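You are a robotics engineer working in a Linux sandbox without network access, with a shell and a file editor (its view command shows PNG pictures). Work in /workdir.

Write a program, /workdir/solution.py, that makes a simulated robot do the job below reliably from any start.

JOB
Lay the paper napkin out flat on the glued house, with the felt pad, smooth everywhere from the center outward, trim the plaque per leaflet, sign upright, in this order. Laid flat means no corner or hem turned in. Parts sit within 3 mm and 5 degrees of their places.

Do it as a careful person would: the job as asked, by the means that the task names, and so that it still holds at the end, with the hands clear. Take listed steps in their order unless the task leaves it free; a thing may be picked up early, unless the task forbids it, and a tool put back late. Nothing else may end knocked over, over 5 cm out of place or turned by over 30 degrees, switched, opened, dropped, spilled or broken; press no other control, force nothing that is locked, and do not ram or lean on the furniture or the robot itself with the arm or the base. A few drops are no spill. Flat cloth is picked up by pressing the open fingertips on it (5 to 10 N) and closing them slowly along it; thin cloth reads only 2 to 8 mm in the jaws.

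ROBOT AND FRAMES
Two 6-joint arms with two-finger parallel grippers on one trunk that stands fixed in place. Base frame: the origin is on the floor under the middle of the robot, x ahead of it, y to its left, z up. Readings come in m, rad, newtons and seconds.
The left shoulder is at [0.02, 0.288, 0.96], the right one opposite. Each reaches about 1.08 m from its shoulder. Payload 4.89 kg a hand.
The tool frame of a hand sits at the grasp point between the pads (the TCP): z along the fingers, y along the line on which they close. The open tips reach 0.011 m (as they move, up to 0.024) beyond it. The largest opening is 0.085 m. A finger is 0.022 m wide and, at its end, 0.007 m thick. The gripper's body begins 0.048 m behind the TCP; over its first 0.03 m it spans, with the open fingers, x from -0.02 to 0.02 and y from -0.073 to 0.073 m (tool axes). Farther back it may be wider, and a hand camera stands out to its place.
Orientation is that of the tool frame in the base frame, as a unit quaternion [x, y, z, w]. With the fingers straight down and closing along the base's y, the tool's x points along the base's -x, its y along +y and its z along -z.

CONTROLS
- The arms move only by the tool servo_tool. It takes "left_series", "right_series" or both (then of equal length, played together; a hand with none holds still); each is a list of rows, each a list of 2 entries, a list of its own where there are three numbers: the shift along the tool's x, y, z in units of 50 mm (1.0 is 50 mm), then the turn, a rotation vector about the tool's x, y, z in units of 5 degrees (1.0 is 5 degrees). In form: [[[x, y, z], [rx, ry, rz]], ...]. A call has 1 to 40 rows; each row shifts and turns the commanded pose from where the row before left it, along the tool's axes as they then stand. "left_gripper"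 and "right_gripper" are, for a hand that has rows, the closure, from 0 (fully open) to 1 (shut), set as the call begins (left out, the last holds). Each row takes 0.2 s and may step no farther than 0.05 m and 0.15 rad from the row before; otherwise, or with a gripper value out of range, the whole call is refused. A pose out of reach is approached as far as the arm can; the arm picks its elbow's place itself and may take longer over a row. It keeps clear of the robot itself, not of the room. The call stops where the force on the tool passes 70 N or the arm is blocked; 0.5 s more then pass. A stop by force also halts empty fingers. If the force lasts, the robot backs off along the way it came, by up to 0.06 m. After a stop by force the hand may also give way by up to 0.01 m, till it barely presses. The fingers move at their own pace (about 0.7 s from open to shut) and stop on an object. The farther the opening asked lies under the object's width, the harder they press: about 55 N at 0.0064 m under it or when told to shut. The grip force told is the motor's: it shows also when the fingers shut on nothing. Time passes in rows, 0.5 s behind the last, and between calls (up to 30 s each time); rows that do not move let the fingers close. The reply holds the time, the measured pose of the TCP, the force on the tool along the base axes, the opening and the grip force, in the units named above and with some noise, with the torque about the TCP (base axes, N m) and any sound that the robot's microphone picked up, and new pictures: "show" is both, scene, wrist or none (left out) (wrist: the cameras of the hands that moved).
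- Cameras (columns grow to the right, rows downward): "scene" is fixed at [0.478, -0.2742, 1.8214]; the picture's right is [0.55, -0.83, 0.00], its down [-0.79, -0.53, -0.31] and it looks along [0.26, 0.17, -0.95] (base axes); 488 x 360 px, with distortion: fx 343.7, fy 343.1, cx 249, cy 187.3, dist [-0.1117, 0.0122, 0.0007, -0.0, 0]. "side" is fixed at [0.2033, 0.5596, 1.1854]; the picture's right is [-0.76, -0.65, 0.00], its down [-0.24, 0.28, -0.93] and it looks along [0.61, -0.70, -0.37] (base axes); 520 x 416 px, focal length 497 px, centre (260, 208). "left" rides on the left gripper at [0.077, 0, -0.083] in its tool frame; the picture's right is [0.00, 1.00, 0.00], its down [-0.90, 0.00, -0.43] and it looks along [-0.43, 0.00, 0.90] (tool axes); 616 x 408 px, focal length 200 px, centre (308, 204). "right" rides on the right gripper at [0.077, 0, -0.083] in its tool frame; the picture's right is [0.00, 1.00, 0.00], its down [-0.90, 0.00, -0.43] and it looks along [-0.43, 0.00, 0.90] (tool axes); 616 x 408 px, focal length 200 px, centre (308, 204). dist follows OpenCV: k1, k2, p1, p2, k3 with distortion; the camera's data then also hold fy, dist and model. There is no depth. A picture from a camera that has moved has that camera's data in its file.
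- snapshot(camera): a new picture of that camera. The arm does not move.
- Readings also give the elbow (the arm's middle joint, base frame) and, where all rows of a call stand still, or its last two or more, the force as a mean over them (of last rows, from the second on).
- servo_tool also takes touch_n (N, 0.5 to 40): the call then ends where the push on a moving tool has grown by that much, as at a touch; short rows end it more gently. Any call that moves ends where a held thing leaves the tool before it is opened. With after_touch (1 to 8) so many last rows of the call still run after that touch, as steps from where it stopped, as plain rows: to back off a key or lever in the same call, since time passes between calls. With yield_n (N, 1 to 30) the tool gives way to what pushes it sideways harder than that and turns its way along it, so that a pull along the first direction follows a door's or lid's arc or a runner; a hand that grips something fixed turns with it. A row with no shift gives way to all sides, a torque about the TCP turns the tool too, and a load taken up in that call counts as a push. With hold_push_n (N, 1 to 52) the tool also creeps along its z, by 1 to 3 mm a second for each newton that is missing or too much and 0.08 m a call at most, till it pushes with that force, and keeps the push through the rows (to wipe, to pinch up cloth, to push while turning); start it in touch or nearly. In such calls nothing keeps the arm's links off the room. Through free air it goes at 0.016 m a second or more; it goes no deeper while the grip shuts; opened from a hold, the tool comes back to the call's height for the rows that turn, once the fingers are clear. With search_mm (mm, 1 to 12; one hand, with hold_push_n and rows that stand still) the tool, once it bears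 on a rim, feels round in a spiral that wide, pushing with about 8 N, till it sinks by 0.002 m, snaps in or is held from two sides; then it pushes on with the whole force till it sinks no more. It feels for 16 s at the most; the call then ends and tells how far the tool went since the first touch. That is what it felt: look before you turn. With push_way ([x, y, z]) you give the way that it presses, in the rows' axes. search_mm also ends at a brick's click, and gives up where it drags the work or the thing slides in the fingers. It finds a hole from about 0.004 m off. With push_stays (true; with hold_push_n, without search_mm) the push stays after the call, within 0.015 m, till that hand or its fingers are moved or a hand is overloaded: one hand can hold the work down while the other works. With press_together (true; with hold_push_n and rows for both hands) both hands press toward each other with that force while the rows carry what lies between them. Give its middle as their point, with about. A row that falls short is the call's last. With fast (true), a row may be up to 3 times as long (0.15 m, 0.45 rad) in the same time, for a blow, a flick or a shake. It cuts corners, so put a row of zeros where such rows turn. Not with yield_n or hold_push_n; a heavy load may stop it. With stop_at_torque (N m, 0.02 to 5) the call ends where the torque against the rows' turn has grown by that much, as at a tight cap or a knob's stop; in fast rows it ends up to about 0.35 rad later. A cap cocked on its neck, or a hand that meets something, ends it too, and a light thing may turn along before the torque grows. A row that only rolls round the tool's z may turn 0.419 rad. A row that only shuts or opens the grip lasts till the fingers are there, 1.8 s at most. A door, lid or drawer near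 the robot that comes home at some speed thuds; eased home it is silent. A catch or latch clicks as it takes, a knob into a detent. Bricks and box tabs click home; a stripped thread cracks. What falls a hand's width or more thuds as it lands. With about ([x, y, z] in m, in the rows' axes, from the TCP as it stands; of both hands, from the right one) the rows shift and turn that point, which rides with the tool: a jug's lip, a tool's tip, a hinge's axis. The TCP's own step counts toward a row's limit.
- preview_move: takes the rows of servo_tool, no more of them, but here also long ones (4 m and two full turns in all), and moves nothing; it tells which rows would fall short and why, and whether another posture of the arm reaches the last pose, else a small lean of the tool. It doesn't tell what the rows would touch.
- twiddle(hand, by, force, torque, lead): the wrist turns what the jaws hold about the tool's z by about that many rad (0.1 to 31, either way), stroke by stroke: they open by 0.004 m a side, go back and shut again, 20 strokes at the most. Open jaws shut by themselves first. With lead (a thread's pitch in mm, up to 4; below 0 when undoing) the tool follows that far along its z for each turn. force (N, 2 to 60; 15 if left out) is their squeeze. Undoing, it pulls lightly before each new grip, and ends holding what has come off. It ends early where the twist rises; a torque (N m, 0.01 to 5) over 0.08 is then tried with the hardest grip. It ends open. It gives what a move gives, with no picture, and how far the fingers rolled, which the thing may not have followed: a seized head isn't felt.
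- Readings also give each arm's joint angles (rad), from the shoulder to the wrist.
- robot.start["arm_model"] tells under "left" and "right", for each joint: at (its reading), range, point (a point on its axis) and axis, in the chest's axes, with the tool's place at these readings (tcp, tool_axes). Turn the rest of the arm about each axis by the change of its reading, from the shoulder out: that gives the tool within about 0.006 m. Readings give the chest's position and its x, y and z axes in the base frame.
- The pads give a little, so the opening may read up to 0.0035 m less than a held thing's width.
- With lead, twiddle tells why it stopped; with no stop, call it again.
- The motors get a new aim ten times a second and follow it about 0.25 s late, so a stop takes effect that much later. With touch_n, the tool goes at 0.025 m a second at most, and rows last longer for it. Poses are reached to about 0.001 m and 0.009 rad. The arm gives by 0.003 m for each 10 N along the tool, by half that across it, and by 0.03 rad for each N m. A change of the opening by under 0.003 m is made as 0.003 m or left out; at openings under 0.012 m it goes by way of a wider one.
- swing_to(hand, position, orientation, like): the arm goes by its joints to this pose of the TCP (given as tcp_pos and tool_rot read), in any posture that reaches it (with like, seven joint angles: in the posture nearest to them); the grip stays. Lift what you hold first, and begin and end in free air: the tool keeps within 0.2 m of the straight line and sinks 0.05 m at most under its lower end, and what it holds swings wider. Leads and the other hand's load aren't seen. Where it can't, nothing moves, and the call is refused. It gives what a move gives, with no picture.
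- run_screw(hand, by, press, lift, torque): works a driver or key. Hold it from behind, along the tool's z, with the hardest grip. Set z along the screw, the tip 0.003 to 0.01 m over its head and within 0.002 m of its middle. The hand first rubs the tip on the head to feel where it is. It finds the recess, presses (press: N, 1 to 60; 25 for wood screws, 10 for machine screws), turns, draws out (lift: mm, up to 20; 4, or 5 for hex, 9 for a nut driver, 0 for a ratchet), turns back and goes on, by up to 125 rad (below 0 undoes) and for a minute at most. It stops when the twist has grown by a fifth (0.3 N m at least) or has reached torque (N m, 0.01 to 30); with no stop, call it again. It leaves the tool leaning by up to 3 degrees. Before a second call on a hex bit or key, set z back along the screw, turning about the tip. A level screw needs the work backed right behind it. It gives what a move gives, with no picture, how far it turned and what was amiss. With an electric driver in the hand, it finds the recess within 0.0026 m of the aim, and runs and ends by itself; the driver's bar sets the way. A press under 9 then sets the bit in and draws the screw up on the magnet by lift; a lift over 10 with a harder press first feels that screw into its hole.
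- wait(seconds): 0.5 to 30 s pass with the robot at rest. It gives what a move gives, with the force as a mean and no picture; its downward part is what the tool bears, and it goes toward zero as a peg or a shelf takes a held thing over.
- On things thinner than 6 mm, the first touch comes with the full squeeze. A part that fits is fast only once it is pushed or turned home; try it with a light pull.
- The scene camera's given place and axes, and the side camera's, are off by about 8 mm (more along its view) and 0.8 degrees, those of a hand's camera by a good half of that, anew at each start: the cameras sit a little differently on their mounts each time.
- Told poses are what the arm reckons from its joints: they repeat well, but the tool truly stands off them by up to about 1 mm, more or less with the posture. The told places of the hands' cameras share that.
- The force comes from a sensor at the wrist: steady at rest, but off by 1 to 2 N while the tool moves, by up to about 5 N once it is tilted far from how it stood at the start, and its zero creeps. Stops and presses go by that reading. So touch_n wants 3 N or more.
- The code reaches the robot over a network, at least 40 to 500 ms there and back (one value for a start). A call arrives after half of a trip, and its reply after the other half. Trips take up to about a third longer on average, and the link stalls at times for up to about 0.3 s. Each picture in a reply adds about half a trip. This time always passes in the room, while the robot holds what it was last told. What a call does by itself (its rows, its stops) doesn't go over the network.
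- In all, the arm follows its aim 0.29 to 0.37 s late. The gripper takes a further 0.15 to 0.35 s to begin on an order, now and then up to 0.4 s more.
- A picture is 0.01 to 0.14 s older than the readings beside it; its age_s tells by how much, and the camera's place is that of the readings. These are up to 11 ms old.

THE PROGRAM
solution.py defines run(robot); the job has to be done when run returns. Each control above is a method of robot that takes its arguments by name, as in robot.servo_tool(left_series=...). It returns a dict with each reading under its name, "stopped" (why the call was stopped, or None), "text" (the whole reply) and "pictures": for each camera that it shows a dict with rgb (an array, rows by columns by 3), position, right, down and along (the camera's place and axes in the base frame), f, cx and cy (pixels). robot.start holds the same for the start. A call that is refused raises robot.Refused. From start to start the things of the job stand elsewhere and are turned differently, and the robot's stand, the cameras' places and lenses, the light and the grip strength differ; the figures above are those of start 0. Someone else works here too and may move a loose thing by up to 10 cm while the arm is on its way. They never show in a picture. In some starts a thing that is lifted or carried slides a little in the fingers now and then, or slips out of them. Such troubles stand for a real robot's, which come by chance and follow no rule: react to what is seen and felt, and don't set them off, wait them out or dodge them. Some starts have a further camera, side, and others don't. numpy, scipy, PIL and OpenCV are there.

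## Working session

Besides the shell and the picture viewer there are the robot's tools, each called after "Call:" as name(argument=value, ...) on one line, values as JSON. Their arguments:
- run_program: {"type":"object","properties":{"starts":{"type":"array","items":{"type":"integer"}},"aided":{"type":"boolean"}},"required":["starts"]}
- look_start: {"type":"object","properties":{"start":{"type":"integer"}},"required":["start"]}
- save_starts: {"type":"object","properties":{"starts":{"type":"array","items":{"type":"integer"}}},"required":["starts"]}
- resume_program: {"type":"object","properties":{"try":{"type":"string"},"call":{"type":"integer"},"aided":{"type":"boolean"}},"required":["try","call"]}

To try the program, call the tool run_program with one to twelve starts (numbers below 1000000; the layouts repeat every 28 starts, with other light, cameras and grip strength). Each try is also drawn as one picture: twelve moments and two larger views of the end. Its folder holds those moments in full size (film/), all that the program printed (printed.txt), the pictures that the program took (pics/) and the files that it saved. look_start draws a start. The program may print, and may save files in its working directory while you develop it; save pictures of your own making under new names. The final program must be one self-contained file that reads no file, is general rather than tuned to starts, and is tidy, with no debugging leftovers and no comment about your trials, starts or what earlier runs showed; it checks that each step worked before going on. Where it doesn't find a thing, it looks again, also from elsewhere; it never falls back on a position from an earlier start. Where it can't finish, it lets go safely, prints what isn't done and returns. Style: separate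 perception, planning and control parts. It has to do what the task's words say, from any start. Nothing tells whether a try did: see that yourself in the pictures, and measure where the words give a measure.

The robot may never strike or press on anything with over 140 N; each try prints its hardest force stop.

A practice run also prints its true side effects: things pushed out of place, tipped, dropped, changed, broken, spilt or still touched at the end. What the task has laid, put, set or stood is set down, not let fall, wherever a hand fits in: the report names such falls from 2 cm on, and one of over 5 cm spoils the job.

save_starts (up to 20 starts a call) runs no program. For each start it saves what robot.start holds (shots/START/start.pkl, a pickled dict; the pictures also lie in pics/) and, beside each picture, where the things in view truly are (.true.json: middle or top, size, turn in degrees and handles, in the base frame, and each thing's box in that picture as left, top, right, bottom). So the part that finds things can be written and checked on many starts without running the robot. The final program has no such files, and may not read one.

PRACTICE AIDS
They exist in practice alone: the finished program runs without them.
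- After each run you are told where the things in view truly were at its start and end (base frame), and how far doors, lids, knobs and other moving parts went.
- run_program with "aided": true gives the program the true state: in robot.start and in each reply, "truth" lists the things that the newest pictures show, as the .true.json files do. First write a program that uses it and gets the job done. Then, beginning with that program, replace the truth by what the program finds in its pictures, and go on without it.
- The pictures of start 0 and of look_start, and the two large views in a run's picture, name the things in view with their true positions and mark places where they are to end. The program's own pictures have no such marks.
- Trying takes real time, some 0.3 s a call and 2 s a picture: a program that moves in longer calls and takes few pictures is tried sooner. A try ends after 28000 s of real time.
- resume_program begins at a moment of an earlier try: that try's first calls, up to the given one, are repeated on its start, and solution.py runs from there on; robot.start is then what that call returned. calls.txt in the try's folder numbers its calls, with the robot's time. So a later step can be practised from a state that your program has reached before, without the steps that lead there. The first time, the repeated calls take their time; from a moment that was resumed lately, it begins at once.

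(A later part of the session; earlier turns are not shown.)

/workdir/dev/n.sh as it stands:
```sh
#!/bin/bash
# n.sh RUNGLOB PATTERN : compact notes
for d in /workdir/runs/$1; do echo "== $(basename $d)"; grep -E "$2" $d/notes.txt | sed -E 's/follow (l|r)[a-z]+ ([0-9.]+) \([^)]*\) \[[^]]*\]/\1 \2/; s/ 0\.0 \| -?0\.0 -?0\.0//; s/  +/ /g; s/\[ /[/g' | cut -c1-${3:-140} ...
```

View /workdir/runs/075_start109/film.png

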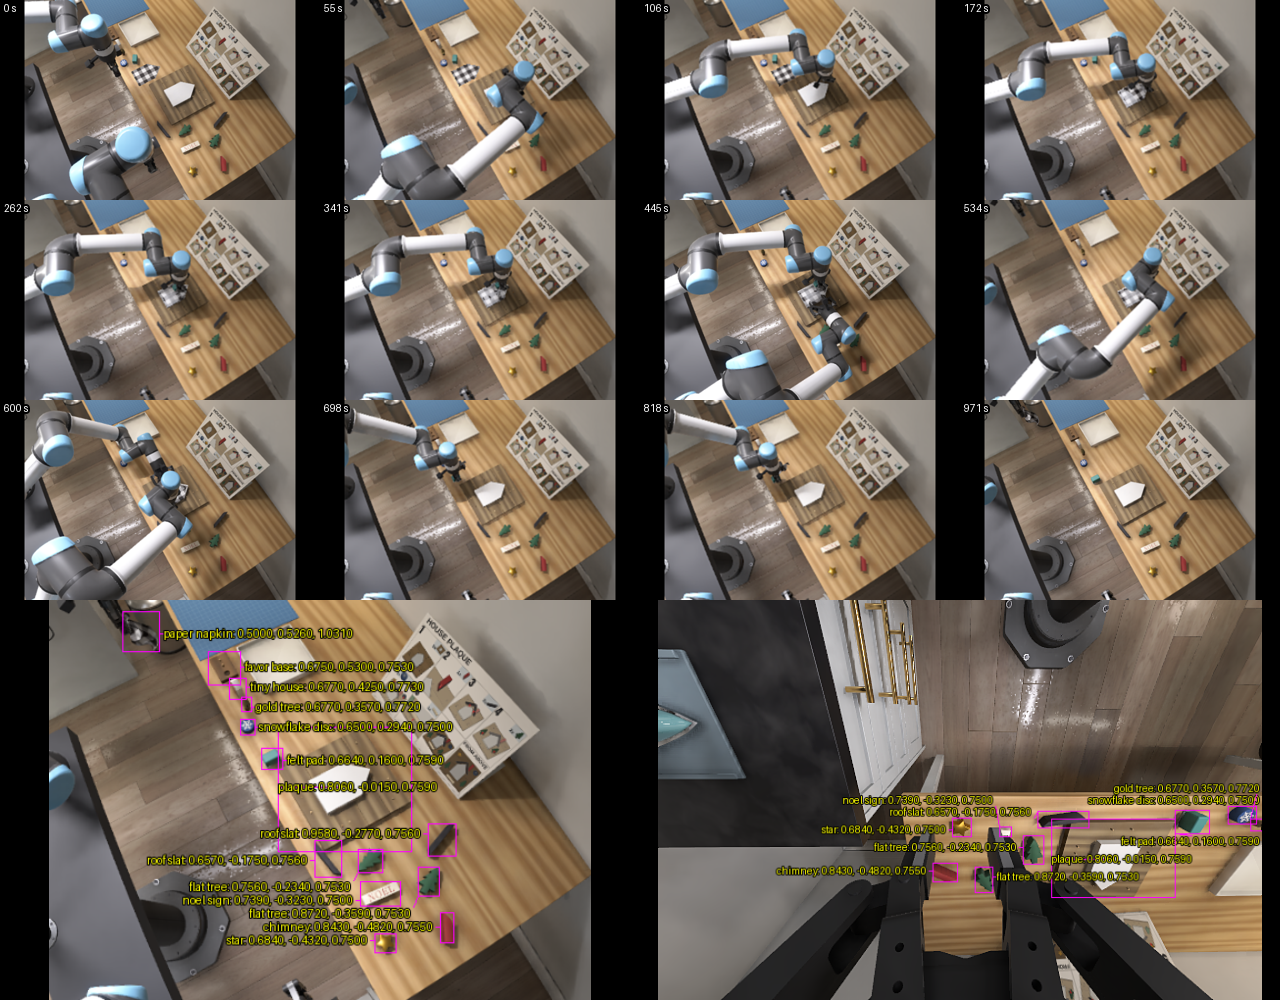

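```bash
cd /workdir; dev/n.sh 075_start87 '.' 150 | awk '$1>625' | grep -v -E "there|true" | sed -E 's/nap d.*//'; dev/n.sh 075_start93 '.' 150 | awk '$1>700 && $1<775' | grep -v -E "there"| sed -E 's/nap d.*//'
```

```text
== 075_start87
 632 p39 again chimney None [('0.96', '[0.5 0.4 0.0 yaw-0.4 tilt0]'), ('0.35', '[-1.4 30.7 0.0 yaw179.5 tilt0]')]
 632 p39 fetch chimney right Grip(x=0, y=10.5, yaw=90, width=22, tips=8, cost=0.0) lean -0 cost 0.1 
 644 p41 grip 0.022 38.7 [-0. -0.2 -0.1] rot0.5 F[0.3 -0.3 0.9] 
 645 p42 held chimney 0.96 1.00 (-1.1 -1.4 -0.2 | -0.1 0.0 -0.3) (-1.1 -0.7 -1.5 | 0.2 -0.0 -0.2)
 652 p43 r 0.54 
 652 p43 held chimney 0.91 0.97 (-0.2 -0.1 -0.2 | -0.0 -0.0 0.3) (0.0 0.8 -1.6 | 0.6 -0.2 0.2)
 656 p44 r 0.54 
 656 p44 held chimney 0.93 0.96 (0.0 0.1 -0.1 | -0.0 -0.0 -0.1) (0.2 0.9 -1.4 | 0.8 -0.2 -0.0)
 661 p45 held chimney 0.96 0.98 (0.1 0.0 -0.0 | 0.0 -0.0 -0.2) (0.2 0.7 -1.1 | 1.3 -0.1 -0.0)
 671 p46 again chimney None [('0.95', '[0.3 1.0 0.0 yaw-0.1 tilt0]'), ('0.39', '[28.2 1.0 0.0 yaw179.9 tilt0]')]
 671 p46 fetch chimney right Grip(x=0, y=10.5, yaw=90, width=22, tips=8, cost=0.0) lean -0 cost 0.0 
 680 p48 grip 0.022 39.2 [0.1 -0.3 0.3] rot0.4 F[0.1 -0.4 0.8] 
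 682 p49 held chimney 0.92 0.98 (-0.7 -0.1 -0.1 | 0.0 -0.0 0.3) (-0.5 1.0 -1.7 | 1.6 -0.2 0.4)
 688 p50 r 0.54 
 688 p50 held chimney 0.90 0.94 (-0.2 0.0 -0.1 | -0.0 -0.0 0.3) (0.1 1.0 -1.6 | 0.7 -0.2 0.2)
 692 p51 r 0.54 
 692 p51 held chimney 0.91 0.96 (0.1 0.1 -0.1 | -0.0 -0.0 -0.1) (0.3 0.9 -1.5 | 0.7 -0.2 -0.1)
 697 p52 held chimney 0.93 0.97 (0.2 0.1 -0.0 | 0.0 -0.0 -0.3) (0.3 1.1 -1.5 | 1.5 -0.2 -0.1)
 707 p53 again chimney None [('0.95', '[0.1 1.2 0.0 yaw0.2 tilt0]'), ('0.37', '[28.7 1.3 0.0 yaw-179.8 tilt0]')]
 707 p53 fetch chimney right Grip(x=0, y=10.5, yaw=90, width=22, tips=8, cost=0.0) lean -0 cost 0.0 
 716 p55 grip 0.022 38.2 [0.6 -0.3 0.6] rot0.3 F[0.2 -0.2 0.6] 
 717 p56 held chimney 0.95 0.99 (-0.7 0.3 -0.1 | -0.0 -0.0 -0.2) (-0.5 1.3 -1.7 | 1.4 -0.3 -0.1)
 723 p57 r 0.53 
 723 p57 held chimney 0.88 0.95 (-0.2 0.1 -0.2 | -0.0 -0.0 0.4) (0.0 1.0 -1.7 | 0.7 -0.2 0.4)
 727 p58 r 0.53 
 727 p58 held chimney 0.90 0.95 (0.0 0.1 -0.1 | -0.0 -0.0 -0.1) (0.3 1.1 -1.5 | 0.8 -0.2 -0.1)
 732 p59 held chimney 0.95 0.97 (0.2 0.0 -0.0 | 0.0 -0.0 -0.4) (0.4 0.9 -1.4 | 1.3 -0.3 -0.3)
 740 p59 TROUBLE the chimney doesn't go into its place
 707 p51 r 0.72 
 707 p51 FITTED chimney 0.92 (-0.9 -1.1 -0.5) [-0.0 -0.5 0.0 yaw1.0 tilt0]
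 716 p52 again roof slat None [('0.86', '[-0.9 -0.3 0.0 yaw-0.2 tilt0]'), ('0.43', '[9.9 -8.6 0.0 yaw-180.0 tilt0]')]
 716 p52 fetch roof slat left Grip(x=35, y=0, yaw=0, width=14, tips=22.5, cost=1.1666666666666667) lean -0 cost 1.2 
 724 p54 grip 0.0141 31.5 [0.8 -0.5 -0.5] rot0.5 F[0.1 0.3 -0.3] 
 726 p55 held roof slat 0.85 0.89 (-0.4 0.9 -0.0 | 0.0 -0.0 -0.3) (-1.1 0.9 -1.0 | -0.1 -0.0 -0.2)
 726 p55 true [-0.6 -0.9 -0.3 yaw-0.2 tilt0]
 732 p56 held roof slat 0.79 0.82 (0.1 0.1 -0.0 | -0.0 -0.0 -0.1) (0.1 -0.1 -0.0 | -0.1 -0.9 0.0)
 732 p56 true [-0.9 -0.1 0.2 yaw-0.4 tilt0]
 732 p56 near 0.64 (0.3 0.1 0.0)
 742 p56 touch [-0.3 0.7 0.2] rot0.2 F[1.6 1. 0.2] 
 745 p56 press {} [-0.2 0.7 -0.2] rot0.2 F[-0.4 3.6 12.6] 
 753 p57 l 0.72 
 753 p57 FITTED roof slat 0.69 (0.2 0.1 -0.1) [0.9 -0.2 0.0 yaw0.0 tilt0]
 761 p58 again roof slat None [('0.58', '[-1.3 1.7 0.0 yaw-0.0 tilt0]'), ('0.21', '[-19.6 -96.7 -18.0 yaw-132.3 tilt0]')]
 761 p58 fetch roof slat right Grip(x=0, y=0, yaw=0, width=14, tips=22.5, cost=0.0) lean -0 cost 0.0 
 769 p60 grip 0.0141 32.0 [-0. -0.3 0.9] rot0.5 F[-1.3 -0.1 1.1] 
 771 p61 held roof slat 0.80 0.88 (-0.4 -0.7 -0.0 | -0.0 -0.0 -0.4) (-1.4 -1.0 -3.8 | -0.1 0.2 0.1)
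 771 p61 true [-1.8 1.2 0.4 yaw-0.6 tilt1]
```

```bash
cd /workdir; for d in runs/075_*; do echo "== $(basename $d)"; grep -E "touch|press|FITTED|bump" $d/notes.txt | sed -E 's/  +/ /g; s/\[ /[/g; s/ rot[0-9.]+ F\[[^]]*\]//; s/^ ?[0-9]+ p[0-9]+ //; s/\{.search_mm.: 4\}/S/; s/\{\} //; s/ 0\.0 \| -?0\.0 -?0\.0//; s/ 0\.0 yaw/ y/; s/ tilt0//; s/touch \[[^ ]+ [^ ]+ /t[/; s/press/p/g' | tr '\n' ' ' | sed -E 's/(FITTED [^]]*\])/\1\n/g' | sed 's/FITTED//' | cut -c1-170; done | grep -v -E "^ ?t\[ ?-?[01]\.[0-9] ?\] +p \[[^]]*\] +[a-z ]+ 0\.[6-9]" 
```

```text
== 075_start105
t[0. ]  p [1. 0.4 -0.1]   chimney 0.97 (-0.5 0.0 0.0) [-0.5 1.0 y0.0]
 t[0.7]  p [0. -0.7 -0.2]   roof slat 0.46 (-0.1 -0.3 -0.5) [-0.2 0.1 y0.0]
 t[6.9]  p [0.5 0.2 6.6]  p S [-0.5 0.3 -0.3]   roof slat 0.74 (1.6 -0.7 0.5) [-0.3 -0.2 y-1.0]
 t[7.8]  p [0.2 0.5 7.7]  p S [0.2 -2.5 -0.2]   tree 0.68 (0.3 0.1 0.4) [0.7 0.2 y0.0]
 t[8. ]  p [-0.2 -0.3 7.8]  p S [-0.9 -0.6 0.6]   snowflake disc 0.99 (0.1 -0.5 10.5) [-0.6 0.1 y-0.0]
  snowflake disc 0.88 (-0.1 -0.4 -14.0) [-0.6 0.1 y-0.0]
 t[6.9]  p [-1.1 0.6 6.5]  p S [-1.9 -0.4 -0.4]   snowflake disc 0.95 (-0.3 -0.4 -1.7) [0.4 1.1 y-0.0]
 t[6.5]  p [0.1 0.4 -0.4]   star 0.65 (-0.0 0.2 -0.2) [-0.9 0.6 y0.0]
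 t[10.5]  p [1.4 -0.6 2.7]   sign 0.67 (0.4 0.0 -0.7) [0.5 -1.5 y0.0]
 
== 075_start106
t[6.4]  p [-1.1 -0.6 -1.3]   chimney 0.86 (0.2 -0.7 0.1) [2.0 -0.1 y0.0]
 t[6.8]  p [0.5 -0.2 -0.2]   roof slat 0.54 (0.3 1.0 0.3) [0.5 -0.8 y0.0]
 t[3.8]  p [0.8 -0.1 -3.2]   roof slat 0.75 (-1.3 1.4 0.4) [-0.5 0.8 y0.0]
 t[7.1]  p [-0.2 0.6 7. ]  p S [-0.8 1.4 -0.5]   snowflake disc 0.86 (0.9 0.9 0.1) [1.0 1.0 y1.0]
 t[7.8]  p [0.6 -1. 7.9]  p S [0.1 0.7 -0.2]   sign 0.00 (0.0 0.0 0.0) [0.0 -0.0 y0.0]
  sign 0.00 (0.0 0.0 0.0) [0.0 -0.0 y0.0]
 t[7.8]  p [1.2 -0. 7.6]  p S [-1.5 -0.4 -0.5]   sign 0.00 (0.0 0.0 0.0) [0.0 -0.0 y0.0]
  sign 0.00 (0.0 0.0 0.0) [0.0 -0.0 y0.0]
 t[7.8]  p [0.4 -0.2 7.7]  p S [-1.5 0. -0.3]   sign 0.00 (0.0 0.0 -0.0) [0.0 -1.0 y0.0]
  sign 0.00 (0.0 0.0 0.0) [0.0 -1.0 y0.0]
 
== 075_start109
== 075_start110
== 075_start84
t[6.7]  p [0.2 0.6 6.5]  p S [-0.2 0.4 -0.2]   chimney 0.84 (-0.1 -0.1 -0.5) [0.3 -0.3 y1.0]
 
== 075_start86
t[5.8]  p [1.1 -0.3 -0.2]   chimney 0.97 (-0.3 -0.6 -0.8) [0.5 0.8 y1.0]
 t[8. ]  p [0.3 0.4 8. ]  p S [-0.3 -1.9 -0.1]   roof slat 0.53 (-0.5 -0.6 -0.1) [0.7 0.1 y0.0]
 t[4.5]  p [-0.4 0.9 -2.3]   roof slat 0.75 (2.1 -1.9 -0.2) [0.1 0.9 y0.0]
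 t[7.5]  p [-0. 0.5 6.6]  p S [-3.2 -0.7 -1.2]   tree 0.74 (-0.1 0.9 1.7) [-0.1 -1.2 y-1.0]
 t[6.9]  p [0.1 -0.6 6.8]  p S [-0.4 -0.7 -0.2]   tree 0.61 (0.1 0.1 -0.2) [-1.1 1.2 y0.0]
 t[6.2]  p [-0.1 0.6 -0.6]   snowflake disc 0.87 (-0.5 0.8 2.9) [0.3 -0.2 y-5.0]
 t[6.4]  p [-0.3 0.4 -0.2]   star 0.78 (0.2 -0.3 -0.6) [-0.7 1.8 y0.0]
 t[6.2]  p [-0. 0.5 -0.4]   sign 0.84 (0.6 -0.2 -0.3) [-0.9 0.0 y0.0]
 
== 075_start87
== 075_start91
t[7.7]  p [0.3 -0.3 7.6]  p S [-2.1 -1.6 -0.4]   chimney 0.96 (0.1 -0.8 -0.3) [-0.5 1.8 y0.0]
 t[5.7]  p [0.4 -0.5 -0.2]   roof slat 0.62 (-2.6 1.1 0.3) [-0.3 0.1 y0.0]
 t[7.6]  p [-0.6 0.6 6.7]  p S [-6.8 3.8 4.2]   tree 0.73 (-0.4 0.5 -0.5) [0.5 -0.6 y1.0]
 t[7.2]  p [-0.2 -0.6 -0.4]   tree 0.65 (-0.4 0.2 -0.1) [0.8 -0.3 y0.0]
 t[5.7]  p [0.9 0.2 -0.2]   snowflake disc 0.85 (-0.5 1.1 -0.0) [0.7 -0.7 y0.0]
 t[7.4]  p [-0.6 -0.3 -0.7]   star 0.72 (-0.1 -0.3 0.6) [-0.4 -0.0 y0.0]
 
== 075_start93
t[7.9]  p [0.1 -0.2 7.8]  p S [-1.2 -2. -0.2]   chimney 0.92 (-0.9 -1.1 -0.5) [-0.0 -0.5 y1.0]
  roof slat 0.64 (-4.9 2.3 -0.6) [0.2 -0.3 y0.0]
 
== 075_start94
t[7.9]  p [-0.1 0.1 7.9]  p S [2.4 -3.1 -0.6]   chimney 0.98 (-0.1 -0.8 0.0) [-1.5 -0.5 y0.0]
 t[6.5]  p [-0.4 -0.4 -0.4]   roof slat 0.78 (-1.0 -0.8 -0.1) [-0.9 -0.9 y0.0]
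 t[6.9]  p [1.1 0.6 -0.7]   roof slat 0.81 (3.9 -1.0 0.2) [0.2 -0.4 y0.0]
  roof slat 0.96 (2.0 -0.6 0.1) [0.2 -0.4 y0.0]
 t[7.5]  p [-0.5 0.3 7.4]  p S [1.5 -3.1 -0.7]   tree 0.67 (0.3 0.3 -0.1) [-0.0 0.2 y0.0]
 t[6.7]  p [-0.2 0.8 -0.7]   snowflake disc 0.94 (-0.6 -0.0 1.9) [0.5 -0.4 y0.0]
 t[7.9]  p [0.4 0. 7.8]  p S [1.9 -0.9 -0.2]   sign 0.69 (0.3 -0.1 -0.3) [-0.5 -1.5 y0.0]
 
== 075_start97
t[10.2]  p [0.7 -0.1 8.7]  p S [-4.5 2.2 0.2]   chimney 0.94 (0.3 -0.2 0.4) [1.1 0.5 y0.0]
 
== 075_start99
t[6.7]  p [-0.1 0.1 -0.1]   chimney 0.90 (0.2 0.1 -0.3) [-0.2 0.5 y1.0]
 t[0.1]  p [0.2 -0.1 -0.3]   roof slat 0.45 (1.0 1.9 1.1) [0.1 0.3 y0.0]
 t[12.3]  p [0.4 -0.4 11.8]  p S [3.8 -2.4 3.4]   roof slat 0.75 (-1.2 2.1 0.1) [-0.1 -0.1 y0.0]
 t[0. ]  p [0.9 0.2 -0.2]   tree 0.62 (-0.4 0.7 0.0) [-0.2 0.1 y0.0]
 t[7.3]  p [0.1 -0.4 7.2]  p S [1.5 1.2 -0.7]   tree 0.53 (0.6 -0.3 -0.4) [0.2 0.1 y0.0]
 t[7.7]  p [-0. -0.2 7.7]  p S [0.6 2.7 -0.4]   snowflake disc 0.86 (0.3 -0.2 -5.8) [0.8 -0.3 y1.0]
  snowflake disc 0.94 (0.4 -0.4 0.8) [0.8 -0.3 y1.0]
 t[6.8]  p [0.3 0.7 -0.2]   star 0.76 (1.1 -0.2 -0.6) [0.1 0.3 y0.0]
 t[7.9]  p [0.5 0.6 7.7]  p S [0.3 1.5 -0.3]   sign 0.00 (0.0 0.0 0.0) [0.0 -0.1 y0.0]
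  sign 0.00 (0.0 0.0 -0.0) [0.0 -0.1 y0.0]
 
```

```bash
cd /workdir; ls; wc -l src/*.py; cat dev/mk.sh dev/mkt.sh dev/n.sh
```

```text
dev
exp
notes.txt
pics
runs
shots
solution.py
src
src_old_0255
src_old_0310
src_old_0700
start0
tools
v
  137 src/a_head.py
  150 src/b_kit.py
  508 src/c_see.py
   54 src/d_kin.py
  377 src/e_plan.py
  141 src/f_arm.py
  266 src/g_work.py
  217 src/h_paper.py
   91 src/i_trim.py
   17 src/j_run.py
 1958 total
#!/bin/bash
# mk.sh [MAIN] : development build
cd /workdir && cat src/[a-y]_*.py $1 dev/debug.py > solution.py && python3 -c "import solution" && echo built
#!/bin/bash
cd /workdir && cat src/[a-i]_*.py dev/model.py dev/x_true.py "$@" dev/debug.py > solution.py && python3 -c "import solution" && echo built; date
#!/bin/bash
# n.sh RUNGLOB PATTERN : compact notes
for d in /workdir/runs/$1; do echo "== $(basename $d)"; grep -E "$2" $d/notes.txt | sed -E 's/follow (l|r)[a-z]+ ([0-9.]+) \([^)]*\) \[[^]]*\]/\1 \2/; s/ 0\.0 \| -?0\.0 -?0\.0//; s/  +/ /g; s/\[ /[/g' | cut -c1-${3:-140}; done
```

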